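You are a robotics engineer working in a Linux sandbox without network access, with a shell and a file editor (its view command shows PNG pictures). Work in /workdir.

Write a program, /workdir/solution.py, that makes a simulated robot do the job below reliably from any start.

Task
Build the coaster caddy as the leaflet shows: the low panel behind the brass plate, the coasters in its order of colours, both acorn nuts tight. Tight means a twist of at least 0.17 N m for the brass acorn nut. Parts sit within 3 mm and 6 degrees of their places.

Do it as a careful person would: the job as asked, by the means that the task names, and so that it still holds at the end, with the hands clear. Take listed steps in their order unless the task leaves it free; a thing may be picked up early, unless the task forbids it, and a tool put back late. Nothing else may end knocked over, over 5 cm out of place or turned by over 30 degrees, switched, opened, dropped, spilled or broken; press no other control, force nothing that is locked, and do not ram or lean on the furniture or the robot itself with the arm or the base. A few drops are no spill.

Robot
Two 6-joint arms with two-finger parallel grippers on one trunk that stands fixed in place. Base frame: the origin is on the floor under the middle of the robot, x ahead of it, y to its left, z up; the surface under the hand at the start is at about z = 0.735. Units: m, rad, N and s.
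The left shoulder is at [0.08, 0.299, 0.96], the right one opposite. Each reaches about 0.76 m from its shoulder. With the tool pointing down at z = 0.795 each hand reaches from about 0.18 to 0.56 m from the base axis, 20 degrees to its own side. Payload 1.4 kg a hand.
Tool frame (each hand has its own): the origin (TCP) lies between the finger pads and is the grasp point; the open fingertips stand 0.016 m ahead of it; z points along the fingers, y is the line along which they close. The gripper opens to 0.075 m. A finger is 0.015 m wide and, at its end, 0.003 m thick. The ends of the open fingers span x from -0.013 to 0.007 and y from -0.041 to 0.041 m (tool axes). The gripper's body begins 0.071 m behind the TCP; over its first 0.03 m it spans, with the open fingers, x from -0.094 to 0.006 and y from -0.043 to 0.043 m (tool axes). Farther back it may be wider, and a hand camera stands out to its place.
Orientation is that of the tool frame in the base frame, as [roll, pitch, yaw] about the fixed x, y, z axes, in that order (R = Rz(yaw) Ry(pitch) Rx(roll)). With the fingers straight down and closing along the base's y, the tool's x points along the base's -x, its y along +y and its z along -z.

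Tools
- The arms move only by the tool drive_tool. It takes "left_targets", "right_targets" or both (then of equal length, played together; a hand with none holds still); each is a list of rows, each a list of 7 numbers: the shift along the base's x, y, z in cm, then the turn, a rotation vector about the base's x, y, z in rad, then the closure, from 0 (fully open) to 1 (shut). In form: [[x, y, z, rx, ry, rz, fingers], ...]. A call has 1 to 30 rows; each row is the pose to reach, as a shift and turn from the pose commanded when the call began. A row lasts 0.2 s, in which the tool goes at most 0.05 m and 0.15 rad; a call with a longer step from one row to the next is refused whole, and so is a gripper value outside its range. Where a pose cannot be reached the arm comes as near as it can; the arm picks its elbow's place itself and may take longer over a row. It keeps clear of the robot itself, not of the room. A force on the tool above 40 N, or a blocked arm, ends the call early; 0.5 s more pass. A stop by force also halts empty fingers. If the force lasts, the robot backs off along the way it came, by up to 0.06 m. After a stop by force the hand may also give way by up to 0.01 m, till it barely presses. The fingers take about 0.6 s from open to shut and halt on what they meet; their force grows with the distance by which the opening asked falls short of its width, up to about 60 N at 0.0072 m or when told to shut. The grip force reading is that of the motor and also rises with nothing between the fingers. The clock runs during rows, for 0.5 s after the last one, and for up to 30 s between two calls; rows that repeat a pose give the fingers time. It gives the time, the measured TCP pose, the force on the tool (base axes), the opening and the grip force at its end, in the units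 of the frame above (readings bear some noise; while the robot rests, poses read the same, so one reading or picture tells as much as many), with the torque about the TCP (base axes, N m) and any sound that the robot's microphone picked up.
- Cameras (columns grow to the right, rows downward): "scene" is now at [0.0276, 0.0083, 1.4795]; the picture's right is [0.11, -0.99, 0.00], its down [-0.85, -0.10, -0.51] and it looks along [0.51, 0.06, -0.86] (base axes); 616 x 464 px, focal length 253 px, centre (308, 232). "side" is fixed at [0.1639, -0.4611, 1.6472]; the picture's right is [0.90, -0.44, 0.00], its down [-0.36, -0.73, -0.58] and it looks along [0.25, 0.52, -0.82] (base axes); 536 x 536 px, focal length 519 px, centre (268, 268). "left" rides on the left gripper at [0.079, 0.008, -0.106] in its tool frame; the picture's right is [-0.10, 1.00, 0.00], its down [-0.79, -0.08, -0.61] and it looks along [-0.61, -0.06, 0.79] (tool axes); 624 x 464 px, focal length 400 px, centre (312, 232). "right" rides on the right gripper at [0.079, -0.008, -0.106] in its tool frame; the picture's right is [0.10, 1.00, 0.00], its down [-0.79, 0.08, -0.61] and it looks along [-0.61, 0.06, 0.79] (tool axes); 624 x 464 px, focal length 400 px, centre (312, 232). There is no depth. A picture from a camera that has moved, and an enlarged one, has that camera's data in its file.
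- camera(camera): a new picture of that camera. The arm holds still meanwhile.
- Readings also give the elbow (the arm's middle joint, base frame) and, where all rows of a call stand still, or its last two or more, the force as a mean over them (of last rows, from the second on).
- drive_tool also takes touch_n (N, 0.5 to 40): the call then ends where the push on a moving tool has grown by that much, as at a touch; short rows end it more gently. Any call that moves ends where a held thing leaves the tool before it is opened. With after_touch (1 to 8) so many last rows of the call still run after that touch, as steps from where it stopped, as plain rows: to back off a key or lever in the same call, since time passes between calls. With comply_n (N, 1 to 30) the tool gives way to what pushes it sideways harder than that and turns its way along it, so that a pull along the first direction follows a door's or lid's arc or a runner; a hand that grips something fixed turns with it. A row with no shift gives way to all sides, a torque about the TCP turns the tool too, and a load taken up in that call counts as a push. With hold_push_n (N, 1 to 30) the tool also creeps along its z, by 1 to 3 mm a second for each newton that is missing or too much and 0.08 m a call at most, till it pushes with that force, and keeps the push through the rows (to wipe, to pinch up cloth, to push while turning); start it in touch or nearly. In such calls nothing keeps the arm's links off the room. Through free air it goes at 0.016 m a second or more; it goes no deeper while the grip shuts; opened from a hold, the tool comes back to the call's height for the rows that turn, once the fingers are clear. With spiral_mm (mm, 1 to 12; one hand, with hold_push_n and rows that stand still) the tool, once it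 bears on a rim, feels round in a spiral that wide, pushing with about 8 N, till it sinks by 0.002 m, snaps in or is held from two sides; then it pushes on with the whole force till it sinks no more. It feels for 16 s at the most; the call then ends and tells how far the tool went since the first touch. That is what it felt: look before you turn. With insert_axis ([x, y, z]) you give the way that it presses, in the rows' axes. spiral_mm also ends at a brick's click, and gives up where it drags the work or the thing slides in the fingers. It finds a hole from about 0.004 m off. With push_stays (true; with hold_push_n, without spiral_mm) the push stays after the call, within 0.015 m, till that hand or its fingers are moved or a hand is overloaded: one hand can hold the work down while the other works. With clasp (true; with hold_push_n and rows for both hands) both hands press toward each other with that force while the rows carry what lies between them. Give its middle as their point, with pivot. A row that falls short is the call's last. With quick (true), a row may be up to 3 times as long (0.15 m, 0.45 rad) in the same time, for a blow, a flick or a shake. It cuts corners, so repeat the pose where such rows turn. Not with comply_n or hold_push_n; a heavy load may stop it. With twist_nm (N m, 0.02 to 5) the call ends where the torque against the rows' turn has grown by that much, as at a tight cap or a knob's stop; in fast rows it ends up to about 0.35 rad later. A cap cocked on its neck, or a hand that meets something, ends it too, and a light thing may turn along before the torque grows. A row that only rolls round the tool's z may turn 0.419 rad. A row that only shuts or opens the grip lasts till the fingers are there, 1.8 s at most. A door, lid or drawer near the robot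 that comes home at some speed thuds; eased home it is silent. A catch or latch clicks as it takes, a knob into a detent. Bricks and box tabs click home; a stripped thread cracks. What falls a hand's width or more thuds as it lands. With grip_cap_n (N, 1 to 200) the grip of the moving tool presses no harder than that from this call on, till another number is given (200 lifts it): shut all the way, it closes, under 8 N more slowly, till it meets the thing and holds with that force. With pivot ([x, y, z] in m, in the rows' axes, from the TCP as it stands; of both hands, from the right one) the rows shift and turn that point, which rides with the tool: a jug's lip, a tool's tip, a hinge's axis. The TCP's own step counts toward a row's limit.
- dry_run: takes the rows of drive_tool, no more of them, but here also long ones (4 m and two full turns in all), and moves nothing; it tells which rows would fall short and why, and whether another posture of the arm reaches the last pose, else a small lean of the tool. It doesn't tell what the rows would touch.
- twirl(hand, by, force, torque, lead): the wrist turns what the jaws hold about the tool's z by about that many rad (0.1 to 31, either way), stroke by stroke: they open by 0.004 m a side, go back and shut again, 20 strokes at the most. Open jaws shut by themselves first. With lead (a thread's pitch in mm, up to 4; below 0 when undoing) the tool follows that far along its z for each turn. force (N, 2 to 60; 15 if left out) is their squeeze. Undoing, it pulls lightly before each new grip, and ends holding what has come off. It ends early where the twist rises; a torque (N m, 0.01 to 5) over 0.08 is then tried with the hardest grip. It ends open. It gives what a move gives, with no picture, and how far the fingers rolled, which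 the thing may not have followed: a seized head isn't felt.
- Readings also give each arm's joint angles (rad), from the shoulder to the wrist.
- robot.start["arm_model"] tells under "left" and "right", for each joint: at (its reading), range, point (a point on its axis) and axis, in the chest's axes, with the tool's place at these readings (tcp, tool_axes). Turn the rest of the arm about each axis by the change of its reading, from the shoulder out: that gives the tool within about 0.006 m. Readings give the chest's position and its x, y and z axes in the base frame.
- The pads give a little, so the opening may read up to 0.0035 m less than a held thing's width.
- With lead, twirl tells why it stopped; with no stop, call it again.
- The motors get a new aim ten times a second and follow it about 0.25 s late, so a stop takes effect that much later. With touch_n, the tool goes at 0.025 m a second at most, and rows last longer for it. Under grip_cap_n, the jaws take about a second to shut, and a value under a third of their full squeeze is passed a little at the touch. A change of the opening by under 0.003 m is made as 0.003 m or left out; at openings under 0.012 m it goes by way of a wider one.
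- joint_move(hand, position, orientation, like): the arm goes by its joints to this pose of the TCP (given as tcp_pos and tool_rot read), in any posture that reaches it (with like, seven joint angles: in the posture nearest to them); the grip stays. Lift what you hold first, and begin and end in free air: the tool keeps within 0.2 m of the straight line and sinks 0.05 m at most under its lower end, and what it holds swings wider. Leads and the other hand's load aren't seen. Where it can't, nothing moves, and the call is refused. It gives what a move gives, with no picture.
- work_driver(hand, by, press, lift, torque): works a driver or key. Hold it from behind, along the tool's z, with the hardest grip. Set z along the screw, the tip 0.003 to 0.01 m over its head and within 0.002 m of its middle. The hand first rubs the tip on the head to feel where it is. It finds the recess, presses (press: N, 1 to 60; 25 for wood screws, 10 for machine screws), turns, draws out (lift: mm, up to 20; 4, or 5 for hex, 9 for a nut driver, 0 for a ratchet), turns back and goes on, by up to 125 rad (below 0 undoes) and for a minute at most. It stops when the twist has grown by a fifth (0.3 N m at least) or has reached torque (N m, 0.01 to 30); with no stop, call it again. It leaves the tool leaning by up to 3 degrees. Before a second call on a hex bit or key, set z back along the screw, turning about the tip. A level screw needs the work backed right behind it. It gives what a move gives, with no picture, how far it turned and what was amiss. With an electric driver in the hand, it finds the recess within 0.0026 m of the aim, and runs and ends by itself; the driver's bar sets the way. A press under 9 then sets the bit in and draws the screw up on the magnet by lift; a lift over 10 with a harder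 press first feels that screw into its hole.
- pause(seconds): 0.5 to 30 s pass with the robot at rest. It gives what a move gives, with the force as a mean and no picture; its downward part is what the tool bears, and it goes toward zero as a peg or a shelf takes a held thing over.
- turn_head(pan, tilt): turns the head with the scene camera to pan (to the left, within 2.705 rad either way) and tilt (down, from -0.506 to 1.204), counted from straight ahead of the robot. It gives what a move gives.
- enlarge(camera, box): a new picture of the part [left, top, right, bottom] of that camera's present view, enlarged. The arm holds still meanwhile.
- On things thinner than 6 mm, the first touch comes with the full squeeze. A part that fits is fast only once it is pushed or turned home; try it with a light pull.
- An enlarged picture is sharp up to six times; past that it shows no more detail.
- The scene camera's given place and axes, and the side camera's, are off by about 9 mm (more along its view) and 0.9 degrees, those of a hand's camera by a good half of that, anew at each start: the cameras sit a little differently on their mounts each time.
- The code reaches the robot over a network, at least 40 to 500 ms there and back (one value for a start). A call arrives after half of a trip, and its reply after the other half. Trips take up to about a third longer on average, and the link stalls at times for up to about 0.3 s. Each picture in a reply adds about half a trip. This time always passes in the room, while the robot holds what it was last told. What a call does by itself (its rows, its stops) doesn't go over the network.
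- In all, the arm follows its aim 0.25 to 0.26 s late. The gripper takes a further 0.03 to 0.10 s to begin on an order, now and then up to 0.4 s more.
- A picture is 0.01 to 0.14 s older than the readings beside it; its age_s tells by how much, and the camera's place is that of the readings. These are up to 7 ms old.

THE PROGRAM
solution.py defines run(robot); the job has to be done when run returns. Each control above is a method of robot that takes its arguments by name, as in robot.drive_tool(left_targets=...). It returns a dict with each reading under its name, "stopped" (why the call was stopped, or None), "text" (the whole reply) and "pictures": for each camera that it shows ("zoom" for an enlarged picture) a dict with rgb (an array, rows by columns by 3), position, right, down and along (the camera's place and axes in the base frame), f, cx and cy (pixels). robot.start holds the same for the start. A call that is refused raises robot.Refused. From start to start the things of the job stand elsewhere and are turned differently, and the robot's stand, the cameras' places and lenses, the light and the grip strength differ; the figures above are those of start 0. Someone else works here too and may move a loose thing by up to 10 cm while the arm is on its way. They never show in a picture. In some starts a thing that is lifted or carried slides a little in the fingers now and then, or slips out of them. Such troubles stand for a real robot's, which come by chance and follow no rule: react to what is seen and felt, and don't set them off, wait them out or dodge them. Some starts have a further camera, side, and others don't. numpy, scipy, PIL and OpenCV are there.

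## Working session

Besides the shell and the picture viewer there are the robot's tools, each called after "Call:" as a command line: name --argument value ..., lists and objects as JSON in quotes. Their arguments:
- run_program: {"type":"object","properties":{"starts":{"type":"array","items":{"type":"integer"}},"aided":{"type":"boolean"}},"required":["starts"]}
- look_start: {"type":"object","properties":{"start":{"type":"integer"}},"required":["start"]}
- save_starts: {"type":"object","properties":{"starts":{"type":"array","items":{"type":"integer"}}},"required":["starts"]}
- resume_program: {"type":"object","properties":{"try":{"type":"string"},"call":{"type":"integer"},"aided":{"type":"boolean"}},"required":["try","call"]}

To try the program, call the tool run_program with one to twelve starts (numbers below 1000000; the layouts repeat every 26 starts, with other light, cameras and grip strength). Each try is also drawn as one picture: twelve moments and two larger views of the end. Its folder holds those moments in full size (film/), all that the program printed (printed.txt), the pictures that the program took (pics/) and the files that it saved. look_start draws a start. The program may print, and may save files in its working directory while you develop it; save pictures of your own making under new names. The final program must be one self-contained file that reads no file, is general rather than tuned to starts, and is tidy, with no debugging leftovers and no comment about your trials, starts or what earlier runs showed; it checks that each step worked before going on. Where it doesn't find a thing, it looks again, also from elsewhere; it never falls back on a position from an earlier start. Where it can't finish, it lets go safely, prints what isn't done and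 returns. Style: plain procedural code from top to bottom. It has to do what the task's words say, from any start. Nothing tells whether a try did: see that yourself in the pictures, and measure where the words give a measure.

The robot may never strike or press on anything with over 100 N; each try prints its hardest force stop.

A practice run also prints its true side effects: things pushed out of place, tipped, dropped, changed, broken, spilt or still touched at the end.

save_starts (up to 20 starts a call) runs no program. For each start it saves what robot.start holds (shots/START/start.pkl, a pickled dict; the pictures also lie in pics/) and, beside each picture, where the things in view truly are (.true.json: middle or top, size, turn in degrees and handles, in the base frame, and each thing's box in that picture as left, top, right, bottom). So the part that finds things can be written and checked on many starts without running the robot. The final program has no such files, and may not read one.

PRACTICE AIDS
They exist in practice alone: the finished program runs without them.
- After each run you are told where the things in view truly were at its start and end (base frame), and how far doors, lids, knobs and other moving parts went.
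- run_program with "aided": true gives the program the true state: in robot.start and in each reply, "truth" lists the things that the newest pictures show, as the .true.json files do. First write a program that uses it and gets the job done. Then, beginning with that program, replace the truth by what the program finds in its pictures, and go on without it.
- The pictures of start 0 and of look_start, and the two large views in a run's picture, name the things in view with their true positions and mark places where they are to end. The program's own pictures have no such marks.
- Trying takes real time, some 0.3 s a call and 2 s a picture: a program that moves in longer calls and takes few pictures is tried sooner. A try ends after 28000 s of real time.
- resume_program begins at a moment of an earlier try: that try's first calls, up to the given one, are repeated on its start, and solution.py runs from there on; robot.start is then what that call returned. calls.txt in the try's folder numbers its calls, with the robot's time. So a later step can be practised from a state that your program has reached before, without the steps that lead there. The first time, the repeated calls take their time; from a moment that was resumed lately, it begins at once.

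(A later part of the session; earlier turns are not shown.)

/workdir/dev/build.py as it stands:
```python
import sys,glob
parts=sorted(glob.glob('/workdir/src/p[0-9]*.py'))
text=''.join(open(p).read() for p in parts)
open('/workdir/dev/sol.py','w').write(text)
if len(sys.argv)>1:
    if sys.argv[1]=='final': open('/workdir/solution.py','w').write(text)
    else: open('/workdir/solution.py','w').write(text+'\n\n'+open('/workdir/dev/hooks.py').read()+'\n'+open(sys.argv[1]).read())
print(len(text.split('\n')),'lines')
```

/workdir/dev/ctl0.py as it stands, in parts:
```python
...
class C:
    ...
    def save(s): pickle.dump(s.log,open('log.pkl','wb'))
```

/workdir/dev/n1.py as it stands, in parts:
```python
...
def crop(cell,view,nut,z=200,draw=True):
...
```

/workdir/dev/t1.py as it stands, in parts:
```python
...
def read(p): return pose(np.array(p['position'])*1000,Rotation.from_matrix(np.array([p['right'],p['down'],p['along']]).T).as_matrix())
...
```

View /workdir/runs/039_start128/film.png

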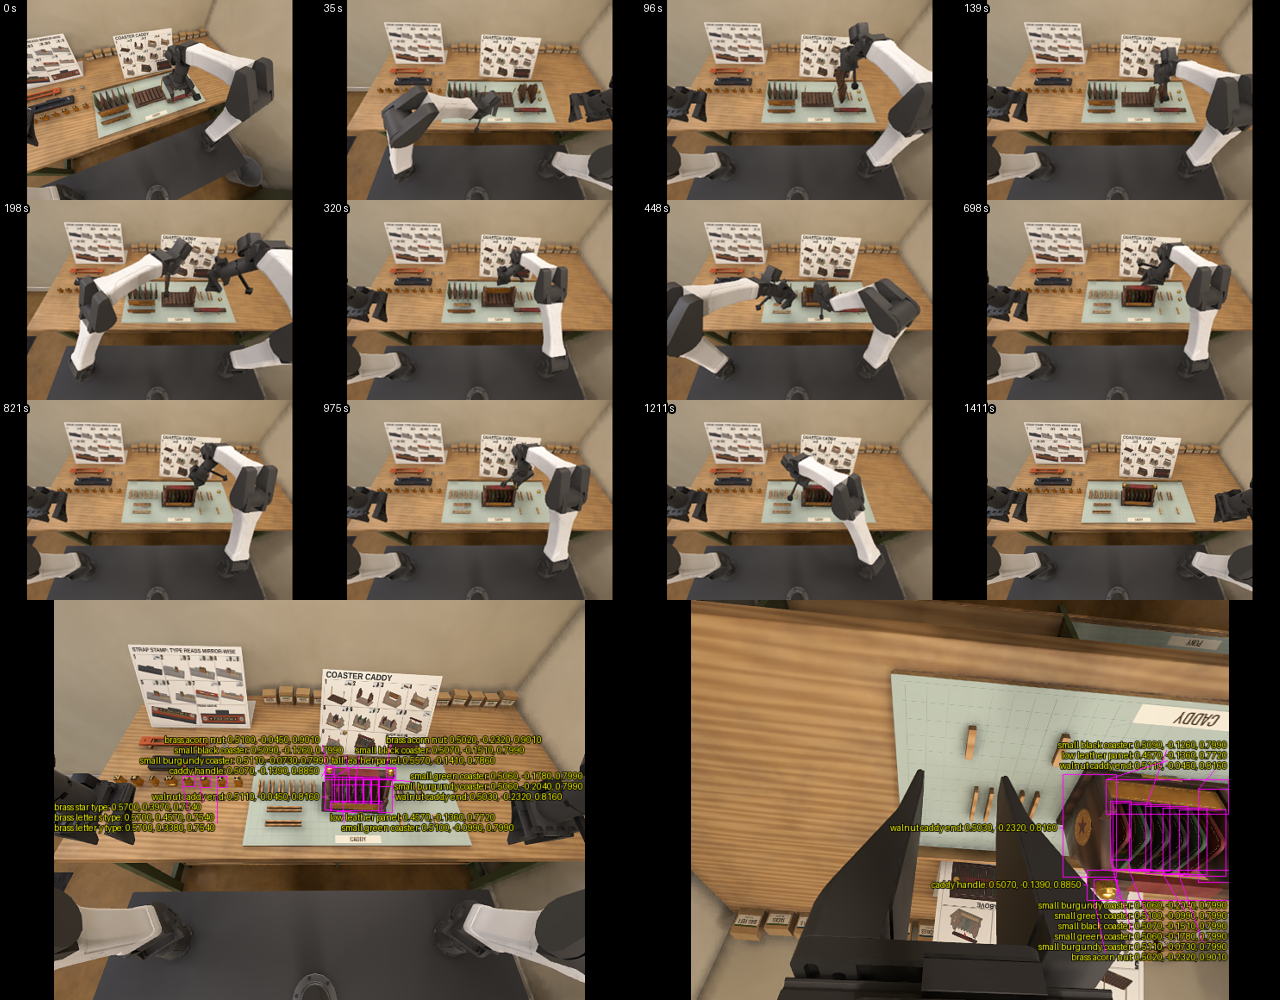

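```bash
cd /workdir/runs; python3 ../dev/a3.py 039 | grep 126 | cut -c200-600; awk '/PLAN right end/{p=1} /FITTED right end/{p=0} p' 039_start133/trace.txt | grep -v '^  #' | grep -v ' look ' | cut -c1-100 | head -75
```

```text
47 fbc:snapG@240 fbc:take-fail@365 fbc:found@367 rn:enter18@447 STOP@#559stopped in row 9 (right hand): the held thing left the tool; ln:found@563 {'tp': 2, 'fbc': 3, 'sbc': 2} Mz [] off 0.97
[37] PLAN right end r at [ 0.  0. 86.] yaw -0 pitch 40 goal [ -0. -93.  10.] 0 cost 0.53 drop 0
[41]    ->  err [-0.16  0.75 -0.55 -0.26 -0.03  0.08]
[42]    ->  err [ 1.4  -0.9  -0.01  0.31  0.07  0.13]
[43]    ->  err [ 0.29 -0.27  0.13  0.26 -0.04  0.08]
[45]    ->  err [ 3.55  0.06  0.84  0.01  0.73 -0.05]
[45] TAKE right end True
[51]    ->  rel [  0.52  -1.37 154.95  -0.07   0.22  -0.22]
[55]    ->  rel [ -1.07   0.36 145.39  -0.05   0.02  -0.04]
[56]    ->  rel [  0.19   0.39 143.74  -0.04  -0.18   0.02]
[57]    ->  rel [ -0.18  -0.07 139.26  -0.09  -0.09  -0.01]
[57] MOUTH right end True
[58]    ->  rel [  0.26  -0.98 138.87  -0.11  -0.09  -0.03]
[59]    ->  rel [  0.06   0.93 133.31  -0.01  -0.38  -0.01]
[59] STEP right end False
[60]    ->  rel [ -0.06   0.99 149.25  -0.04  -0.33  -0.01]
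[61]    ->  rel [  0.55   0.36 154.66   0.13  -0.34  -0.09]
[65]    ->  rel [ -0.12   0.08 152.91   0.1    0.21  -0.02]
[66]    ->  rel [  0.33  -0.28 140.11  -0.01  -0.04   0.1 ]
[66] MOUTH right end True
[67]    ->  rel [ -0.3   -0.06 134.71  -0.02  -0.03   0.16]
[68]    ->  rel [  0.53  -0.13 133.26   0.11  -0.59   0.21]
[68] STEP right end False
[69]    ->  rel [ -0.44  -0.63 150.78  -0.03  -0.44   0.3 ]
[70]    ->  rel [  0.97   0.15 155.25  -0.04  -0.43   0.04]
[74]    ->  rel [ -0.43   0.47 150.31  -0.12   0.28  -0.02]
[75]    ->  rel [  4.08   1.83 145.98   0.31  -0.97  -0.07]
[75] MOUTH right end False
[76]    ->  rel [  5.26   1.52 148.67   0.16  -0.97  -0.24]
[77]    ->  rel [  0.09  -0.42 151.86   0.13  -0.11  -0.17]
[81]    ->  rel [  0.88   0.39 152.37   0.19   0.01  -0.02]
[82]    ->  rel [ -1.09  -0.36 141.61   0.09  -0.01   0.04]
[82] MOUTH right end True
[83]    ->  rel [ -1.04  -0.69 136.65  -0.02  -0.3   -0.03]
[84]    ->  rel [ -0.93  -1.18 133.2   -0.13  -0.12   0.05]
[84] STEP right end False
[85]    ->  rel [ -1.11  -1.04 149.87  -0.17   0.17   0.08]
[86]    ->  rel [ -0.22  -0.7  153.42  -0.14   0.05   0.11]
[90]    ->  rel [  0.85  -0.92 151.     0.03  -0.01  -0.04]
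[91]    ->  rel [  0.1   -0.16 142.04   0.12   0.08  -0.01]
[91] MOUTH right end True
[92]    ->  rel [ -0.97   0.61 137.72   0.17   0.1    0.03]
[93]    ->  rel [ -0.12   0.28 133.25  -0.17  -0.25   0.05]
[93] STEP right end False
[94]    ->  rel [  0.47   0.82 151.75  -0.22  -0.15   0.07]
[95]    ->  rel [ -0.14  -0.64 153.69  -0.19  -0.08  -0.07]
[99]    ->  rel [ -1.72  -1.12 148.14  -0.13   0.2   -0.08]
[100]    ->  rel [ -0.88  -0.44 142.03   0.08   0.02  -0.18]
[100] MOUTH right end True
[101]    ->  rel [ -1.47  -0.15 137.72   0.18  -0.15  -0.17]
[102]    ->  rel [ -1.11   0.09 129.51   0.19  -0.28  -0.08]
[103]    ->  rel [ -1.19   0.51 123.61   0.2   -0.35  -0.01]
[103] STEP right end True
[103] ENTER True
[104]    ->  rel [ -1.     0.49 110.93   0.23  -0.46   0.01]
[105]    ->  rel [-0.73 -0.16 81.38 -0.07 -0.51 -0.1 ]
[106]    ->  rel [-0.79 -0.6  44.22 -0.12  0.41 -0.07]
[107]    ->  rel [-0.82 -0.29 19.02 -0.03  0.01  0.31]
[111]    ->  rel [-0.48  0.33  0.7  -0.16  0.05  0.05]
[113]    ->  err [-1.53  1.42  2.41 -0.09 -0.27  0.21]
[116] INSERT right end True [-0.27 -0.21  0.14 -0.07 -0.03  0.17]
```

```bash
cd /workdir/runs; python3 - <<'E'
import glob,re,os,collections
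C=collections.Counter();n=0;rows=[]
for d in sorted(glob.glob('*_start*')):
    f=d+'/trace.txt'
    if not os.path.exists(f): continue
    L=open(f).read().split('\n')
    if not any('#1 ' in l for l in L[:3]): continue
    n+=1;cur=None
    done=os.path.exists(d+'/printed.txt') and 'caddy is built' in open(d+'/printed.txt').read()
    for i,l in enumerate(L):
        m=re.search(r'PLAN ([a-z ]+?) [lr] at',l)
        if m: cur=m.group(1);k=0
        if 'TAKE' in l: k=1
        if 'left the tool' in l:
            rows.append((d,cur,re.search(r'row (\d+)',l).group(1),l.split()[2],'lift' if not k else 'later',done));C[cur.split()[-1]]+=1
print(n,C)
for r in rows: print(*r)
E
```

```text
83 Counter({'nut': 7, 'end': 6, 'panel': 4, 'handle': 2})
015_start4 left end 7 r10 lift False
015_start4 handle 8 r10 lift False
015_start4 left nut 20 r24 later False
016_start67 right end 6 r10 lift False
016_start67 left end 7 l11 lift False
016_start76 tall panel 8 l10 lift False
017_start58 right nut 6 r11 lift True
017_start58 left nut 6 r10 lift True
017_start86 right end 10 r11 lift False
019_start89 right nut 5 r10 lift False
019_start89 right nut 8 r13 later False
022_start100 handle 11 r11 lift True
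022_start105 left end 8 r10 lift False
032_start111 low panel 10 r10 lift False
032_start111 right nut 7 r12 later False
032_start115 tall panel 8 r10 lift False
039_start126 left end 8 l11 lift True
039_start126 tall panel 10 l11 lift True
039_start126 left nut 9 r10 lift True
```

```bash
cd /workdir/runs; python3 - <<'E'
from PIL import Image,ImageDraw
import glob
ims=[]
for d in ('015_start4','016_start67','017_start86','022_start105'):
    f=sorted(glob.glob(d+'/film/*.png'))[-1];a=Image.open(f).convert('RGB');w,h=a.size
    a=a.crop((int(w*.35),int(h*.3),int(w*.85),int(h*.72))).resize((640,336),Image.LANCZOS);ImageDraw.Draw(a).text((4,4),d,fill='white');ims.append(a)
    print(d,open(d+'/printed.txt').read()[:150].replace('\n',' | '))
im=Image.new('RGB',(1280,672))
for k,a in enumerate(ims): im.paste(a,(k%2*640,k//2*336))
im.save('/tmp/v.png')
E
```

```text
Traceback (most recent call last):
  File "<stdin>", line 5, in <module>
IndexError: list index out of range
```

View /tmp/v.png

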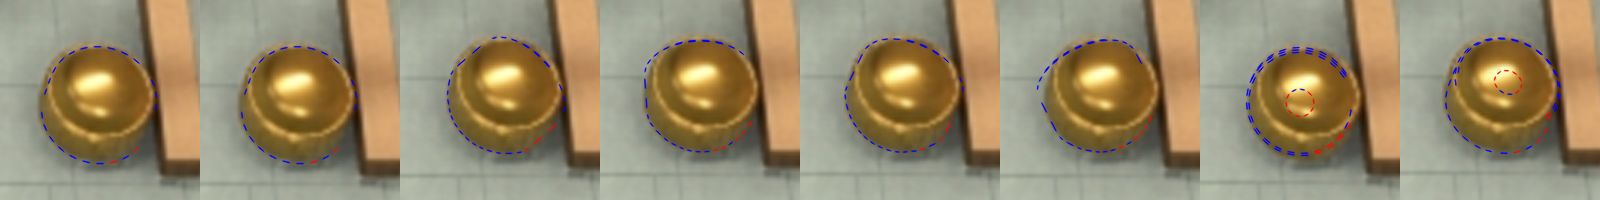

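```bash
cd /workdir/runs; python3 - <<'E'
from PIL import Image,ImageDraw
import glob,os
ims=[]
for d in ('015_start4','016_start67','017_start86','022_start105'):
    print(d,open(d+'/printed.txt').read()[:150].replace('\n',' | '), os.path.exists(d+'/film.png'))
    if not os.path.exists(d+'/film.png'): continue
    a=Image.open(d+'/film.png').convert('RGB').crop((960,400,1280,600)).crop((110,60,270,145)).resize((640,340),Image.LANCZOS);ImageDraw.Draw(a).text((4,4),d,fill='white');ims.append(a)
im=Image.new('RGB',(1280,680))
for k,a in enumerate(ims): im.paste(a,(k%2*640,k//2*340))
im.save('/tmp/v.png')
E
for d in 015_start4 016_start67 017_start86 022_start105; do echo $d; grep -A8 'left the tool' $d/trace.txt | grep 'LOOK_FOR.* end' | cut -c1-120; done
```

```text
015_start4 Stopped: the left nut is nowhere to be seen standing on the board. | Not done: left nut |  True
016_start67 Not done: tall panel |  True
017_start86 Stopped: the left end could neither be fitted nor put down. | Not done: left end, tall panel, low panel, first black coaster, second black coaster, firs True
022_start105 Stopped: the left end is nowhere to be seen standing on the board. | Not done: left end, tall panel, low panel, first black coaster, second black coaste True
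015_start4
[87] LOOK_FOR left end True [  25.55 -169.86   -0.     -0.02    0.03    0.38] None
016_start67
[48] LOOK_FOR right end True [  30.5  -240.6     0.01    0.      0.01    0.17] None
[110] LOOK_FOR left end True [-109.28   46.62   -0.01    0.04    0.04   89.73] None
017_start86
[47] LOOK_FOR right end True [  29.02 -240.05    0.      0.01   -0.01   -0.52] None
022_start105
[85] LOOK_FOR left end False [  30. -170.    0.    0.    0.    0.] None
[86] LOOK_FOR left end False [  30. -170.    0.    0.    0.    0.] None
```

View /tmp/v.png

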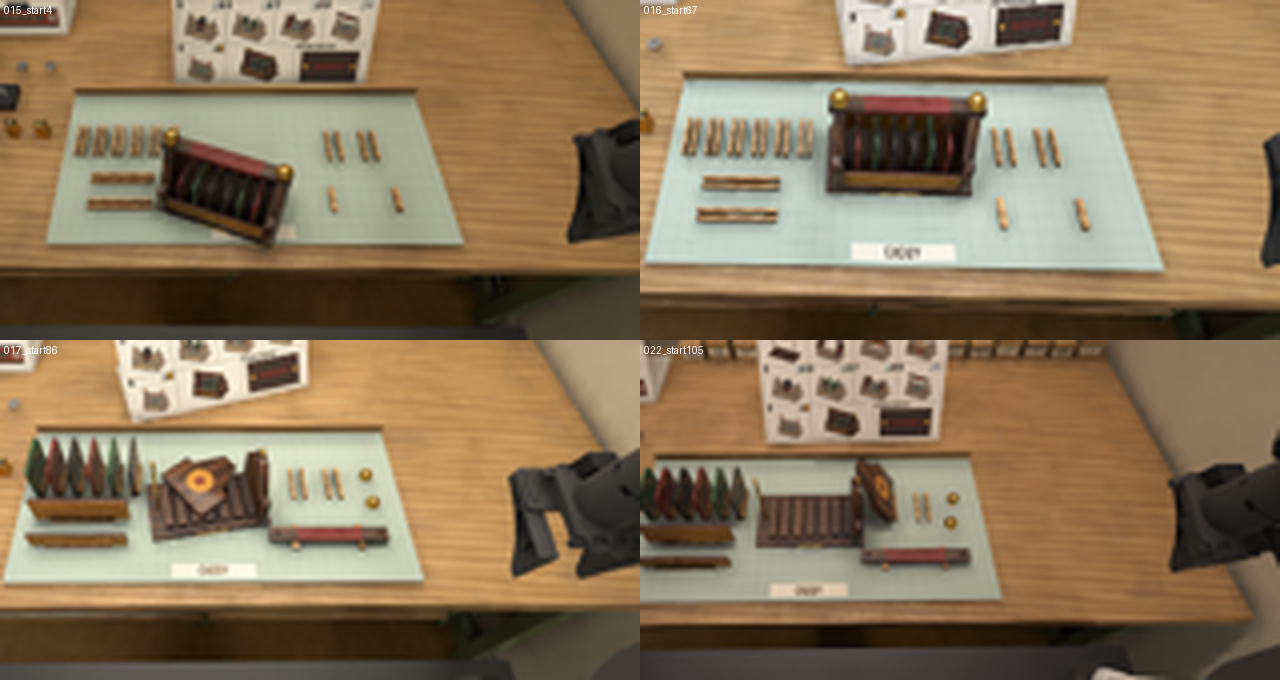

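```bash
cd /workdir/dev; python3 build.py final; python3 lint.py; cd ..; diff solution.py <(cat old/src039/p*.py) && echo same as tested; python3 -m py_compile solution.py && echo compiles; grep -n -i 'open(\|pickle\|imwrite\|imread\|truth\|aided\|debug\|TODO\|trial run\|earlier\|start [0-9]' solution.py; grep -n 'print(' solution.py; grep -n '#' solution.py | cut -c1-170; rm -rf __pycache__
```

```text
2039 lines
unused top ['run']
fields never read set()
long lines []
same as tested
compiles
1981:    print(f"The {nut.name} is down on the handle and took a twist of {twist:.2f} N m.")
2036:        print(f"Stopped: {trouble}.")
2038:    print("Not done: " + ", ".join(undone) if undone else "The caddy is built and both nuts are tight.")
17:# ---------------------------------------------------------------- poses
104:# ---------------------------------------------------------------- models
251:# Sections of a finger in the tool frame: z, x of its near and far edge, y of its outer and inner face.
291:# ---------------------------------------------------------------- vision
293:EDGE_WORTH = 0.4  # neighbouring pieces of an edge err alike, so each counts for less than one measurement
556:# ---------------------------------------------------------------- the arms and their errors
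565:# What makes a hand lie elsewhere than it is read, as parts of one vector that the pictures refine:
566:# the joints' zero, sag and backlash, the arm's stand, the tool's seat, and a rest that soon passes.
776:# ---------------------------------------------------------------- clearance and routes
941:# ---------------------------------------------------------------- looking
1056:# ---------------------------------------------------------------- measuring with all cameras
1065:# The share of a thing's edges that confirms it where it is expected, that tells it from others, that ends a search.
1175:# ---------------------------------------------------------------- searching
1403:# ---------------------------------------------------------------- how parts are held
1608:# ---------------------------------------------------------------- taking and placing
1610:SLIDES = grid_steps(span(13.5, 1.5), [0], np.arange(-13.5, 37, 1.5), pitch=span(20, 2))  # z is downward
1611:GRIP_LEEWAY = 17  # degrees by which a thing may prove to be turned before its move is planned anew
1903:# ---------------------------------------------------------------- tightening the nuts
1905:SNUG_TWIST, TIGHT_TWIST = 0.15, 0.32  # N m as read; the second leaves room for the joints' friction over 0.17
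1984:# ---------------------------------------------------------------- the job
```

Call:
run_program --starts '[134,135,136,137,138,139,140,141,142,143,144,145]'

```text
start 134: the program ran to its end; ended at 1389 s after 684 calls; force stops 0; side effects: none; picture: runs/040_start134/film.png
truly, at the start (base frame, m): walnut caddy end middle [0.53, -0.263, 0.806], turned 90.0 degrees; walnut caddy end middle [0.53, -0.333, 0.806], turned 90.0 degrees; tall leather panel middle [0.455, 0.152, 0.776], turned -90.0 degrees; low leather panel middle [0.4, 0.152, 0.762], turned -90.0 degrees; small burgundy coaster middle [0.54, 0.131, 0.789], turned -90.0 degrees; small green coaster middle [0.54, 0.242, 0.789], turned -90.0 degrees; small black coaster middle [0.54, 0.057, 0.789], turned -90.0 degrees; small black coaster middle [0.54, 0.168, 0.789], turned -90.0 degrees; small green coaster middle [0.54, 0.094, 0.789], turned -90.0 degrees; small burgundy coaster middle [0.54, 0.205, 0.789], turned -90.0 degrees; caddy handle middle [0.41, -0.303, 0.76], turned -90.0 degrees; brass acorn nut middle [0.485, -0.403, 0.754], turned -90.0 degrees; brass acorn nut middle [0.55, -0.403, 0.754], turned -90.0 degrees; brass star type middle [0.57, 0.447, 0.754], turned -86.0 degrees; brass letter y type middle [0.57, 0.388, 0.754], turned 87.0 degrees; brass letter s type middle [0.57, 0.507, 0.754], turned 2.0 degrees
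truly, at the end (base frame, m): walnut caddy end middle [0.503, 0.0, 0.816], turned -91.0 degrees; walnut caddy end middle [0.501, -0.187, 0.816], turned 90.0 degrees; tall leather panel middle [0.552, -0.095, 0.786], turned -91.0 degrees; low leather panel middle [0.451, -0.095, 0.772], turned -91.0 degrees; small burgundy coaster middle [0.501, -0.159, 0.799], turned -91.0 degrees; small green coaster middle [0.502, -0.055, 0.799], turned -91.0 degrees; small black coaster middle [0.501, -0.107, 0.799], turned -91.0 degrees; small black coaster middle [0.502, -0.08, 0.799], turned -90.0 degrees; small green coaster middle [0.501, -0.133, 0.799], turned -91.0 degrees; small burgundy coaster middle [0.502, -0.028, 0.799], turned -90.0 degrees; caddy handle middle [0.502, -0.094, 0.885], turned -91.0 degrees; brass acorn nut middle [0.501, -0.187, 0.901], turned -114.0 degrees; brass acorn nut middle [0.503, 0.0, 0.901], turned -37.0 degrees; brass star type middle [0.57, 0.447, 0.754], turned -86.0 degrees; brass letter y type middle [0.57, 0.388, 0.754], turned 87.0 degrees; brass letter s type middle [0.57, 0.507, 0.754], turned 2.0 degrees
The right nut is down on the handle and took a twist of 0.34 N m.
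The left nut is down on the handle and took a twist of 0.33 N m.
The caddy is built and both nuts are tight.

start 135: the program ran to its end; ended at 1351 s after 679 calls; force stops 0; side effects: none; picture: runs/040_start135/film.png
truly, at the start (base frame, m): walnut caddy end middle [0.53, -0.213, 0.806], turned 90.0 degrees; walnut caddy end middle [0.53, -0.283, 0.806], turned 90.0 degrees; tall leather panel middle [0.455, 0.202, 0.776], turned -90.0 degrees; low leather panel middle [0.4, 0.202, 0.762], turned -90.0 degrees; small burgundy coaster middle [0.54, 0.181, 0.789], turned -90.0 degrees; small green coaster middle [0.54, 0.292, 0.789], turned -90.0 degrees; small black coaster middle [0.54, 0.107, 0.789], turned -90.0 degrees; small black coaster middle [0.54, 0.218, 0.789], turned -90.0 degrees; small green coaster middle [0.54, 0.144, 0.789], turned -90.0 degrees; small burgundy coaster middle [0.54, 0.255, 0.789], turned -90.0 degrees; caddy handle middle [0.41, -0.253, 0.76], turned -90.0 degrees; brass acorn nut middle [0.485, -0.353, 0.754], turned -90.0 degrees; brass acorn nut middle [0.55, -0.353, 0.754], turned -90.0 degrees; brass letter y type middle [0.57, 0.438, 0.754], turned 87.0 degrees; brass star type middle [0.57, 0.497, 0.754], turned -86.0 degrees; brass letter h type middle [0.57, 0.378, 0.754], turned 0.0 degrees
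truly, at the end (base frame, m): walnut caddy end middle [0.505, 0.051, 0.816], turned -91.0 degrees; walnut caddy end middle [0.502, -0.136, 0.816], turned 89.0 degrees; tall leather panel middle [0.554, -0.044, 0.786], turned -91.0 degrees; low leather panel middle [0.453, -0.041, 0.772], turned -91.0 degrees; small burgundy coaster middle [0.503, -0.108, 0.799], turned -91.0 degrees; small green coaster middle [0.506, -0.004, 0.799], turned -91.0 degrees; small black coaster middle [0.503, -0.056, 0.799], turned -91.0 degrees; small black coaster middle [0.505, -0.029, 0.799], turned -91.0 degrees; small green coaster middle [0.504, -0.082, 0.799], turned -91.0 degrees; small burgundy coaster middle [0.505, 0.022, 0.799], turned -91.0 degrees; caddy handle middle [0.504, -0.042, 0.885], turned -91.0 degrees; brass acorn nut middle [0.505, 0.051, 0.901], turned -117.0 degrees; brass acorn nut middle [0.502, -0.136, 0.901], turned -107.0 degrees; brass letter y type middle [0.57, 0.438, 0.754], turned 87.0 degrees; brass letter h type middle [0.57, 0.378, 0.754], turned 0.0 degrees; brass star type middle [0.57, 0.497, 0.754], turned -86.0 degrees
The right nut is down on the handle and took a twist of 0.34 N m.
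The left nut is down on the handle and took a twist of 0.37 N m.
The caddy is built and both nuts are tight.

start 136: the program ran to its end; ended at 1332 s after 662 calls; force stops 0; side effects: none; picture: runs/040_start136/film.png
truly, at the start (base frame, m): walnut caddy end middle [0.53, -0.213, 0.806], turned 90.0 degrees; walnut caddy end middle [0.53, -0.283, 0.806], turned 90.0 degrees; tall leather panel middle [0.455, 0.202, 0.776], turned -90.0 degrees; low leather panel middle [0.4, 0.202, 0.762], turned -90.0 degrees; small burgundy coaster middle [0.54, 0.181, 0.789], turned -90.0 degrees; small green coaster middle [0.54, 0.292, 0.789], turned -90.0 degrees; small black coaster middle [0.54, 0.107, 0.789], turned -90.0 degrees; small black coaster middle [0.54, 0.218, 0.789], turned -90.0 degrees; small green coaster middle [0.54, 0.144, 0.789], turned -90.0 degrees; small burgundy coaster middle [0.54, 0.255, 0.789], turned -90.0 degrees; caddy handle middle [0.41, -0.253, 0.76], turned -90.0 degrees; brass acorn nut middle [0.485, -0.353, 0.754], turned -90.0 degrees; brass acorn nut middle [0.532, -0.343, 0.754], turned 95.0 degrees; caddy base middle [0.5, -0.043, 0.822], turned -90.0 degrees; caddy project board middle [0.5, -0.043, 0.752], turned -90.0 degrees; brass letter y type middle [0.57, 0.438, 0.754], turned 87.0 degrees
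truly, at the end (base frame, m): walnut caddy end middle [0.504, 0.05, 0.816], turned -91.0 degrees; walnut caddy end middle [0.502, -0.137, 0.816], turned 90.0 degrees; tall leather panel middle [0.553, -0.044, 0.786], turned -90.0 degrees; low leather panel middle [0.452, -0.044, 0.772], turned -90.0 degrees; small burgundy coaster middle [0.504, -0.108, 0.799], turned -91.0 degrees; small green coaster middle [0.504, -0.004, 0.799], turned -91.0 degrees; small black coaster middle [0.504, -0.056, 0.799], turned -91.0 degrees; small black coaster middle [0.504, -0.03, 0.799], turned -91.0 degrees; small green coaster middle [0.503, -0.082, 0.799], turned -91.0 degrees; small burgundy coaster middle [0.503, 0.022, 0.799], turned -91.0 degrees; caddy handle middle [0.503, -0.043, 0.885], turned -91.0 degrees; brass acorn nut middle [0.502, -0.137, 0.901], turned -118.0 degrees; brass acorn nut middle [0.504, 0.05, 0.901], turned 147.0 degrees; brass letter y type middle [0.57, 0.438, 0.754], turned 87.0 degrees; brass letter h type middle [0.57, 0.378, 0.754], turned 0.0 degrees; brass star type middle [0.57, 0.497, 0.754], turned -86.0 degrees
The right nut is down on the handle and took a twist of 0.41 N m.
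The left nut is down on the handle and took a twist of 0.39 N m.
The caddy is built and both nuts are tight.

start 137: the program ran to its end; ended at 1489 s after 707 calls; force stops 0; side effects: none; picture: runs/040_start137/film.png
truly, at the start (base frame, m): walnut caddy end middle [0.53, -0.213, 0.806], turned 90.0 degrees; walnut caddy end middle [0.53, -0.283, 0.806], turned 90.0 degrees; tall leather panel middle [0.455, 0.202, 0.776], turned -90.0 degrees; low leather panel middle [0.4, 0.202, 0.762], turned -90.0 degrees; small burgundy coaster middle [0.54, 0.181, 0.789], turned -90.0 degrees; small green coaster middle [0.54, 0.292, 0.789], turned -90.0 degrees; small black coaster middle [0.54, 0.107, 0.789], turned -90.0 degrees; small black coaster middle [0.54, 0.218, 0.789], turned -90.0 degrees; small green coaster middle [0.54, 0.144, 0.789], turned -90.0 degrees; small burgundy coaster middle [0.54, 0.255, 0.789], turned -90.0 degrees; caddy handle middle [0.41, -0.253, 0.76], turned -90.0 degrees; brass acorn nut middle [0.493, -0.366, 0.754], turned 74.0 degrees; brass acorn nut middle [0.55, -0.353, 0.754], turned -90.0 degrees; caddy base middle [0.5, -0.043, 0.822], turned -90.0 degrees; caddy project board middle [0.5, -0.043, 0.752], turned -90.0 degrees; brass letter y type middle [0.57, 0.438, 0.754], turned 87.0 degrees
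truly, at the end (base frame, m): walnut caddy end middle [0.505, 0.05, 0.816], turned -91.0 degrees; walnut caddy end middle [0.502, -0.137, 0.816], turned 89.0 degrees; tall leather panel middle [0.554, -0.044, 0.786], turned -91.0 degrees; low leather panel middle [0.453, -0.043, 0.772], turned -91.0 degrees; small burgundy coaster middle [0.504, -0.108, 0.799], turned -91.0 degrees; small green coaster middle [0.505, -0.004, 0.799], turned -91.0 degrees; small black coaster middle [0.503, -0.056, 0.799], turned -91.0 degrees; small black coaster middle [0.505, -0.03, 0.799], turned -91.0 degrees; small green coaster middle [0.503, -0.082, 0.799], turned -91.0 degrees; small burgundy coaster middle [0.506, 0.022, 0.799], turned -91.0 degrees; caddy handle middle [0.504, -0.043, 0.885], turned -91.0 degrees; brass acorn nut middle [0.505, 0.05, 0.901], turned 146.0 degrees; brass acorn nut middle [0.502, -0.136, 0.901], turned -79.0 degrees; brass letter y type middle [0.57, 0.438, 0.754], turned 87.0 degrees; brass letter h type middle [0.57, 0.378, 0.754], turned 0.0 degrees; brass star type middle [0.57, 0.497, 0.754], turned -86.0 degrees
The right nut is down on the handle and took a twist of 0.37 N m.
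The left nut is down on the handle and took a twist of 0.38 N m.
The caddy is built and both nuts are tight.

start 138: the program ran to its end; ended at 1408 s after 658 calls; force stops 0; side effects: none; picture: runs/040_start138/film.png
truly, at the start (base frame, m): walnut caddy end middle [0.53, -0.213, 0.806], turned 90.0 degrees; walnut caddy end middle [0.53, -0.283, 0.806], turned 90.0 degrees; tall leather panel middle [0.455, 0.202, 0.776], turned -90.0 degrees; low leather panel middle [0.4, 0.202, 0.762], turned -90.0 degrees; small burgundy coaster middle [0.54, 0.181, 0.789], turned -90.0 degrees; small green coaster middle [0.54, 0.292, 0.789], turned -90.0 degrees; small black coaster middle [0.54, 0.107, 0.789], turned -90.0 degrees; small black coaster middle [0.54, 0.218, 0.789], turned -90.0 degrees; small green coaster middle [0.54, 0.144, 0.789], turned -90.0 degrees; small burgundy coaster middle [0.54, 0.255, 0.789], turned -90.0 degrees; caddy handle middle [0.41, -0.253, 0.76], turned -90.0 degrees; brass acorn nut middle [0.485, -0.353, 0.754], turned -90.0 degrees; brass acorn nut middle [0.55, -0.353, 0.754], turned -90.0 degrees; caddy base middle [0.5, -0.043, 0.822], turned -90.0 degrees; caddy project board middle [0.5, -0.043, 0.752], turned -90.0 degrees; brass letter y type middle [0.57, 0.438, 0.754], turned 87.0 degrees
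truly, at the end (base frame, m): walnut caddy end middle [0.504, 0.05, 0.816], turned -90.0 degrees; walnut caddy end middle [0.504, -0.137, 0.816], turned 90.0 degrees; tall leather panel middle [0.554, -0.044, 0.786], turned -90.0 degrees; low leather panel middle [0.453, -0.044, 0.772], turned -90.0 degrees; small burgundy coaster middle [0.505, -0.108, 0.799], turned -90.0 degrees; small green coaster middle [0.506, -0.004, 0.799], turned -90.0 degrees; small black coaster middle [0.504, -0.056, 0.799], turned -90.0 degrees; small black coaster middle [0.505, -0.03, 0.799], turned -90.0 degrees; small green coaster middle [0.505, -0.082, 0.799], turned -90.0 degrees; small burgundy coaster middle [0.504, 0.022, 0.799], turned -90.0 degrees; caddy handle middle [0.504, -0.044, 0.885], turned -90.0 degrees; brass acorn nut middle [0.504, 0.05, 0.901], turned -118.0 degrees; brass acorn nut middle [0.503, -0.137, 0.901], turned -77.0 degrees; brass letter y type middle [0.57, 0.438, 0.754], turned 87.0 degrees; brass letter h type middle [0.57, 0.378, 0.754], turned 0.0 degrees; brass star type middle [0.57, 0.497, 0.754], turned -86.0 degrees
The right nut is down on the handle and took a twist of 0.34 N m.
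The left nut is down on the handle and took a twist of 0.41 N m.
The caddy is built and both nuts are tight.

start 139: the program ran to its end; ended at 1602 s after 661 calls; force stops 0; side effects: none; picture: runs/040_start139/film.png
truly, at the start (base frame, m): walnut caddy end middle [0.48, -0.113, 0.806], turned 90.0 degrees; walnut caddy end middle [0.48, -0.183, 0.806], turned 90.0 degrees; tall leather panel middle [0.405, 0.302, 0.776], turned -90.0 degrees; low leather panel middle [0.35, 0.302, 0.762], turned -90.0 degrees; small burgundy coaster middle [0.49, 0.281, 0.789], turned -90.0 degrees; small green coaster middle [0.49, 0.392, 0.789], turned -90.0 degrees; small black coaster middle [0.49, 0.207, 0.789], turned -90.0 degrees; small black coaster middle [0.49, 0.318, 0.789], turned -90.0 degrees; small green coaster middle [0.49, 0.244, 0.789], turned -90.0 degrees; small burgundy coaster middle [0.49, 0.355, 0.789], turned -90.0 degrees; caddy handle middle [0.36, -0.153, 0.76], turned -90.0 degrees; brass acorn nut middle [0.446, -0.247, 0.754], turned -47.0 degrees; brass acorn nut middle [0.5, -0.253, 0.754], turned -90.0 degrees; caddy base middle [0.45, 0.057, 0.822], turned -90.0 degrees; caddy project board middle [0.45, 0.057, 0.752], turned -90.0 degrees; brass letter h type middle [0.52, 0.478, 0.754], turned 0.0 degrees
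truly, at the end (base frame, m): walnut caddy end middle [0.455, 0.151, 0.816], turned -91.0 degrees; walnut caddy end middle [0.453, -0.037, 0.816], turned 89.0 degrees; tall leather panel middle [0.504, 0.057, 0.786], turned -91.0 degrees; low leather panel middle [0.403, 0.059, 0.772], turned -91.0 degrees; small burgundy coaster middle [0.453, -0.008, 0.799], turned -91.0 degrees; small green coaster middle [0.453, 0.096, 0.799], turned -91.0 degrees; small black coaster middle [0.454, 0.044, 0.799], turned -91.0 degrees; small black coaster middle [0.452, 0.07, 0.799], turned -91.0 degrees; small green coaster middle [0.454, 0.018, 0.799], turned -91.0 degrees; small burgundy coaster middle [0.455, 0.122, 0.799], turned -91.0 degrees; caddy handle middle [0.454, 0.057, 0.885], turned -91.0 degrees; brass acorn nut middle [0.454, 0.15, 0.901], turned 60.0 degrees; brass acorn nut middle [0.452, -0.037, 0.901], turned -117.0 degrees; brass letter h type middle [0.52, 0.478, 0.754], turned 0.0 degrees; brass letter y type middle [0.52, 0.538, 0.754], turned 87.0 degrees; brass star type middle [0.52, 0.597, 0.754], turned -86.0 degrees
The right nut is down on the handle and took a twist of 0.37 N m.
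The left nut is down on the handle and took a twist of 0.39 N m.
The caddy is built and both nuts are tight.

start 140: the program ran to its end; ended at 1550 s after 715 calls; force stops 0; side effects: none; picture: runs/040_start140/film.png
truly, at the start (base frame, m): walnut caddy end middle [0.53, -0.213, 0.806], turned 90.0 degrees; walnut caddy end middle [0.53, -0.283, 0.806], turned 90.0 degrees; tall leather panel middle [0.455, 0.202, 0.776], turned -90.0 degrees; low leather panel middle [0.4, 0.202, 0.762], turned -90.0 degrees; small burgundy coaster middle [0.54, 0.181, 0.789], turned -90.0 degrees; small green coaster middle [0.54, 0.292, 0.789], turned -90.0 degrees; small black coaster middle [0.54, 0.107, 0.789], turned -90.0 degrees; small black coaster middle [0.54, 0.218, 0.789], turned -90.0 degrees; small green coaster middle [0.54, 0.144, 0.789], turned -90.0 degrees; small burgundy coaster middle [0.54, 0.255, 0.789], turned -90.0 degrees; caddy handle middle [0.41, -0.253, 0.76], turned -90.0 degrees; brass acorn nut middle [0.485, -0.353, 0.754], turned -90.0 degrees; brass acorn nut middle [0.55, -0.353, 0.754], turned -90.0 degrees; caddy base middle [0.5, -0.043, 0.822], turned -90.0 degrees; caddy project board middle [0.5, -0.043, 0.752], turned -90.0 degrees; brass letter y type middle [0.57, 0.438, 0.754], turned 87.0 degrees
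truly, at the end (base frame, m): walnut caddy end middle [0.505, 0.051, 0.816], turned -91.0 degrees; walnut caddy end middle [0.504, -0.136, 0.816], turned 90.0 degrees; tall leather panel middle [0.554, -0.044, 0.786], turned -90.0 degrees; low leather panel middle [0.454, -0.042, 0.772], turned -90.0 degrees; small burgundy coaster middle [0.504, -0.107, 0.799], turned -90.0 degrees; small green coaster middle [0.506, -0.003, 0.799], turned -90.0 degrees; small black coaster middle [0.504, -0.055, 0.799], turned -90.0 degrees; small black coaster middle [0.504, -0.029, 0.799], turned -90.0 degrees; small green coaster middle [0.505, -0.081, 0.799], turned -90.0 degrees; small burgundy coaster middle [0.506, 0.023, 0.799], turned -90.0 degrees; caddy handle middle [0.504, -0.042, 0.885], turned -90.0 degrees; brass acorn nut middle [0.503, -0.136, 0.901], turned -116.0 degrees; brass acorn nut middle [0.504, 0.051, 0.901], turned -38.0 degrees; brass letter y type middle [0.57, 0.438, 0.754], turned 87.0 degrees; brass letter h type middle [0.57, 0.378, 0.754], turned 0.0 degrees; brass star type middle [0.57, 0.497, 0.754], turned -86.0 degrees
The right nut is down on the handle and took a twist of 0.35 N m.
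The left nut is down on the handle and took a twist of 0.39 N m.
The caddy is built and both nuts are tight.

start 141: the program ran to its end; ended at 1453 s after 669 calls; force stops 0; side effects: none; picture: runs/040_start141/film.png
truly, at the start (base frame, m): walnut caddy end middle [0.53, -0.213, 0.806], turned 90.0 degrees; walnut caddy end middle [0.53, -0.283, 0.806], turned 90.0 degrees; tall leather panel middle [0.455, 0.202, 0.776], turned -90.0 degrees; low leather panel middle [0.4, 0.202, 0.762], turned -90.0 degrees; small burgundy coaster middle [0.54, 0.181, 0.789], turned -90.0 degrees; small green coaster middle [0.54, 0.292, 0.789], turned -90.0 degrees; small black coaster middle [0.54, 0.107, 0.789], turned -90.0 degrees; small black coaster middle [0.54, 0.218, 0.789], turned -90.0 degrees; small green coaster middle [0.54, 0.144, 0.789], turned -90.0 degrees; small burgundy coaster middle [0.54, 0.255, 0.789], turned -90.0 degrees; caddy handle middle [0.41, -0.253, 0.76], turned -90.0 degrees; brass acorn nut middle [0.485, -0.353, 0.754], turned -90.0 degrees; brass acorn nut middle [0.56, -0.369, 0.754], turned -70.0 degrees; caddy base middle [0.5, -0.043, 0.822], turned -90.0 degrees; caddy project board middle [0.5, -0.043, 0.752], turned -90.0 degrees; brass letter y type middle [0.57, 0.438, 0.754], turned 87.0 degrees
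truly, at the end (base frame, m): walnut caddy end middle [0.511, 0.048, 0.816], turned -92.0 degrees; walnut caddy end middle [0.505, -0.138, 0.816], turned 88.0 degrees; tall leather panel middle [0.558, -0.047, 0.786], turned -92.0 degrees; low leather panel middle [0.457, -0.044, 0.772], turned -92.0 degrees; small burgundy coaster middle [0.508, -0.11, 0.799], turned -92.0 degrees; small green coaster middle [0.51, -0.007, 0.799], turned -92.0 degrees; small black coaster middle [0.508, -0.058, 0.799], turned -92.0 degrees; small black coaster middle [0.509, -0.032, 0.799], turned -92.0 degrees; small green coaster middle [0.507, -0.084, 0.799], turned -92.0 degrees; small burgundy coaster middle [0.509, 0.019, 0.799], turned -92.0 degrees; caddy handle middle [0.508, -0.046, 0.885], turned -92.0 degrees; brass acorn nut middle [0.505, -0.139, 0.901], turned -116.0 degrees; brass acorn nut middle [0.51, 0.048, 0.901], turned -21.0 degrees; brass letter y type middle [0.57, 0.438, 0.754], turned 87.0 degrees; brass letter h type middle [0.57, 0.378, 0.754], turned 0.0 degrees; brass star type middle [0.57, 0.497, 0.754], turned -86.0 degrees
The right nut is down on the handle and took a twist of 0.33 N m.
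The left nut is down on the handle and took a twist of 0.39 N m.
The caddy is built and both nuts are tight.

start 142: the program ran to its end; ended at 1598 s after 784 calls; force stops 0; side effects: none; picture: runs/040_start142/film.png
truly, at the start (base frame, m): walnut caddy end middle [0.53, -0.263, 0.806], turned 90.0 degrees; walnut caddy end middle [0.53, -0.333, 0.806], turned 90.0 degrees; tall leather panel middle [0.455, 0.152, 0.776], turned -90.0 degrees; low leather panel middle [0.4, 0.152, 0.762], turned -90.0 degrees; small burgundy coaster middle [0.54, 0.131, 0.789], turned -90.0 degrees; small green coaster middle [0.54, 0.242, 0.789], turned -90.0 degrees; small black coaster middle [0.54, 0.057, 0.789], turned -90.0 degrees; small black coaster middle [0.54, 0.168, 0.789], turned -90.0 degrees; small green coaster middle [0.54, 0.094, 0.789], turned -90.0 degrees; small burgundy coaster middle [0.54, 0.205, 0.789], turned -90.0 degrees; caddy handle middle [0.41, -0.303, 0.76], turned -90.0 degrees; brass acorn nut middle [0.505, -0.389, 0.754], turned 104.0 degrees; brass acorn nut middle [0.55, -0.403, 0.754], turned -90.0 degrees; brass star type middle [0.57, 0.447, 0.754], turned -86.0 degrees; brass letter y type middle [0.57, 0.388, 0.754], turned 87.0 degrees; brass letter s type middle [0.57, 0.507, 0.754], turned 2.0 degrees
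truly, at the end (base frame, m): walnut caddy end middle [0.508, -0.001, 0.816], turned -92.0 degrees; walnut caddy end middle [0.503, -0.188, 0.816], turned 88.0 degrees; tall leather panel middle [0.556, -0.097, 0.786], turned -92.0 degrees; low leather panel middle [0.455, -0.093, 0.772], turned -92.0 degrees; small burgundy coaster middle [0.504, -0.16, 0.799], turned -91.0 degrees; small green coaster middle [0.507, -0.056, 0.799], turned -91.0 degrees; small black coaster middle [0.506, -0.108, 0.799], turned -92.0 degrees; small black coaster middle [0.505, -0.082, 0.799], turned -91.0 degrees; small green coaster middle [0.505, -0.134, 0.799], turned -91.0 degrees; small burgundy coaster middle [0.507, -0.03, 0.799], turned -91.0 degrees; caddy handle middle [0.506, -0.095, 0.885], turned -92.0 degrees; brass acorn nut middle [0.507, -0.002, 0.901], turned 152.0 degrees; brass acorn nut middle [0.503, -0.188, 0.901], turned -77.0 degrees; brass star type middle [0.57, 0.447, 0.754], turned -86.0 degrees; brass letter y type middle [0.57, 0.388, 0.754], turned 87.0 degrees; brass letter s type middle [0.57, 0.507, 0.754], turned 2.0 degrees
The right nut is down on the handle and took a twist of 0.35 N m.
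The left nut is down on the handle and took a twist of 0.35 N m.
The caddy is built and both nuts are tight.

start 143: the program ran to its end; ended at 2092 s after 761 calls; force stops 0; side effects: none; picture: runs/040_start143/film.png
truly, at the start (base frame, m): walnut caddy end middle [0.53, -0.213, 0.806], turned 90.0 degrees; walnut caddy end middle [0.53, -0.283, 0.806], turned 90.0 degrees; tall leather panel middle [0.455, 0.202, 0.776], turned -90.0 degrees; low leather panel middle [0.4, 0.202, 0.762], turned -90.0 degrees; small burgundy coaster middle [0.54, 0.181, 0.789], turned -90.0 degrees; small green coaster middle [0.54, 0.292, 0.789], turned -90.0 degrees; small black coaster middle [0.54, 0.107, 0.789], turned -90.0 degrees; small black coaster middle [0.54, 0.218, 0.789], turned -90.0 degrees; small green coaster middle [0.54, 0.144, 0.789], turned -90.0 degrees; small burgundy coaster middle [0.54, 0.255, 0.789], turned -90.0 degrees; caddy handle middle [0.41, -0.253, 0.76], turned -90.0 degrees; brass acorn nut middle [0.5, -0.359, 0.754], turned -75.0 degrees; brass acorn nut middle [0.55, -0.353, 0.754], turned -90.0 degrees; caddy base middle [0.5, -0.043, 0.822], turned -90.0 degrees; caddy project board middle [0.5, -0.043, 0.752], turned -90.0 degrees; brass letter y type middle [0.57, 0.438, 0.754], turned 87.0 degrees
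truly, at the end (base frame, m): walnut caddy end middle [0.506, 0.05, 0.816], turned -90.0 degrees; walnut caddy end middle [0.505, -0.137, 0.816], turned 89.0 degrees; tall leather panel middle [0.556, -0.046, 0.786], turned -91.0 degrees; low leather panel middle [0.455, -0.044, 0.772], turned -91.0 degrees; small burgundy coaster middle [0.506, -0.108, 0.799], turned -90.0 degrees; small green coaster middle [0.507, -0.004, 0.799], turned -90.0 degrees; small black coaster middle [0.506, -0.056, 0.799], turned -90.0 degrees; small black coaster middle [0.507, -0.031, 0.799], turned -90.0 degrees; small green coaster middle [0.506, -0.083, 0.799], turned -90.0 degrees; small burgundy coaster middle [0.507, 0.021, 0.799], turned -90.0 degrees; caddy handle middle [0.506, -0.044, 0.885], turned -91.0 degrees; brass acorn nut middle [0.504, -0.137, 0.901], turned -102.0 degrees; brass acorn nut middle [0.506, 0.05, 0.901], turned -160.0 degrees; brass letter y type middle [0.57, 0.438, 0.754], turned 87.0 degrees; brass letter h type middle [0.57, 0.378, 0.754], turned 0.0 degrees; brass star type middle [0.57, 0.497, 0.754], turned -86.0 degrees
The right nut is down on the handle and took a twist of 0.38 N m.
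The left nut is down on the handle and took a twist of 0.36 N m.
The caddy is built and both nuts are tight.

start 144: the program ran to its end; ended at 1542 s after 684 calls; force stops 0; side effects: none; picture: runs/040_start144/film.png
truly, at the start (base frame, m): walnut caddy end middle [0.53, -0.213, 0.806], turned 90.0 degrees; walnut caddy end middle [0.53, -0.283, 0.806], turned 90.0 degrees; tall leather panel middle [0.455, 0.202, 0.776], turned -90.0 degrees; low leather panel middle [0.4, 0.202, 0.762], turned -90.0 degrees; small burgundy coaster middle [0.54, 0.181, 0.789], turned -90.0 degrees; small green coaster middle [0.54, 0.292, 0.789], turned -90.0 degrees; small black coaster middle [0.54, 0.107, 0.789], turned -90.0 degrees; small black coaster middle [0.54, 0.218, 0.789], turned -90.0 degrees; small green coaster middle [0.54, 0.144, 0.789], turned -90.0 degrees; small burgundy coaster middle [0.54, 0.255, 0.789], turned -90.0 degrees; caddy handle middle [0.41, -0.253, 0.76], turned -90.0 degrees; brass acorn nut middle [0.483, -0.37, 0.754], turned -82.0 degrees; brass acorn nut middle [0.55, -0.353, 0.754], turned -90.0 degrees; caddy base middle [0.5, -0.043, 0.822], turned -90.0 degrees; caddy project board middle [0.5, -0.043, 0.752], turned -90.0 degrees; brass letter y type middle [0.57, 0.438, 0.754], turned 87.0 degrees
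truly, at the end (base frame, m): walnut caddy end middle [0.503, 0.05, 0.816], turned -91.0 degrees; walnut caddy end middle [0.501, -0.137, 0.816], turned 89.0 degrees; tall leather panel middle [0.552, -0.044, 0.786], turned -91.0 degrees; low leather panel middle [0.451, -0.044, 0.772], turned -91.0 degrees; small burgundy coaster middle [0.502, -0.108, 0.799], turned -91.0 degrees; small green coaster middle [0.503, -0.004, 0.799], turned -91.0 degrees; small black coaster middle [0.504, -0.056, 0.799], turned -90.0 degrees; small black coaster middle [0.503, -0.03, 0.799], turned -90.0 degrees; small green coaster middle [0.502, -0.082, 0.799], turned -91.0 degrees; small burgundy coaster middle [0.504, 0.022, 0.799], turned -91.0 degrees; caddy handle middle [0.503, -0.043, 0.885], turned -91.0 degrees; brass acorn nut middle [0.501, -0.137, 0.901], turned -48.0 degrees; brass acorn nut middle [0.503, 0.05, 0.901], turned -37.0 degrees; brass letter y type middle [0.57, 0.438, 0.754], turned 87.0 degrees; brass letter h type middle [0.57, 0.378, 0.754], turned 0.0 degrees; brass star type middle [0.57, 0.497, 0.754], turned -86.0 degrees
The right nut is down on the handle and took a twist of 0.34 N m.
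The left nut is down on the handle and took a twist of 0.36 N m.
The caddy is built and both nuts are tight.

start 145: the program ran to its end; ended at 1463 s after 652 calls; force stops 0; side effects: none; picture: runs/040_start145/film.png
truly, at the start (base frame, m): walnut caddy end middle [0.53, -0.263, 0.806], turned 90.0 degrees; walnut caddy end middle [0.53, -0.333, 0.806], turned 90.0 degrees; tall leather panel middle [0.455, 0.152, 0.776], turned -90.0 degrees; low leather panel middle [0.4, 0.152, 0.762], turned -90.0 degrees; small burgundy coaster middle [0.54, 0.131, 0.789], turned -90.0 degrees; small green coaster middle [0.54, 0.242, 0.789], turned -90.0 degrees; small black coaster middle [0.54, 0.057, 0.789], turned -90.0 degrees; small black coaster middle [0.54, 0.168, 0.789], turned -90.0 degrees; small green coaster middle [0.54, 0.094, 0.789], turned -90.0 degrees; small burgundy coaster middle [0.54, 0.205, 0.789], turned -90.0 degrees; caddy handle middle [0.41, -0.303, 0.76], turned -90.0 degrees; brass acorn nut middle [0.483, -0.418, 0.754], turned 44.0 degrees; brass acorn nut middle [0.55, -0.403, 0.754], turned -90.0 degrees; caddy base middle [0.5, -0.093, 0.822], turned -90.0 degrees; caddy project board middle [0.5, -0.093, 0.752], turned -90.0 degrees; brass star type middle [0.57, 0.447, 0.754], turned -86.0 degrees
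truly, at the end (base frame, m): walnut caddy end middle [0.507, 0.004, 0.816], turned -91.0 degrees; walnut caddy end middle [0.503, -0.184, 0.816], turned 89.0 degrees; tall leather panel middle [0.555, -0.091, 0.786], turned -91.0 degrees; low leather panel middle [0.455, -0.09, 0.772], turned -91.0 degrees; small burgundy coaster middle [0.505, -0.155, 0.799], turned -91.0 degrees; small green coaster middle [0.508, -0.051, 0.799], turned -91.0 degrees; small black coaster middle [0.506, -0.103, 0.799], turned -91.0 degrees; small black coaster middle [0.507, -0.077, 0.799], turned -91.0 degrees; small green coaster middle [0.506, -0.129, 0.799], turned -91.0 degrees; small burgundy coaster middle [0.509, -0.025, 0.799], turned -91.0 degrees; caddy handle middle [0.505, -0.09, 0.885], turned -91.0 degrees; brass acorn nut middle [0.506, 0.003, 0.901], turned 95.0 degrees; brass acorn nut middle [0.503, -0.184, 0.901], turned -77.0 degrees; brass star type middle [0.57, 0.447, 0.754], turned -86.0 degrees; brass letter y type middle [0.57, 0.388, 0.754], turned 87.0 degrees; brass letter s type middle [0.57, 0.507, 0.754], turned 2.0 degrees
The right nut is down on the handle and took a twist of 0.33 N m.
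The left nut is down on the handle and took a twist of 0.35 N m.
The caddy is built and both nuts are tight.
```

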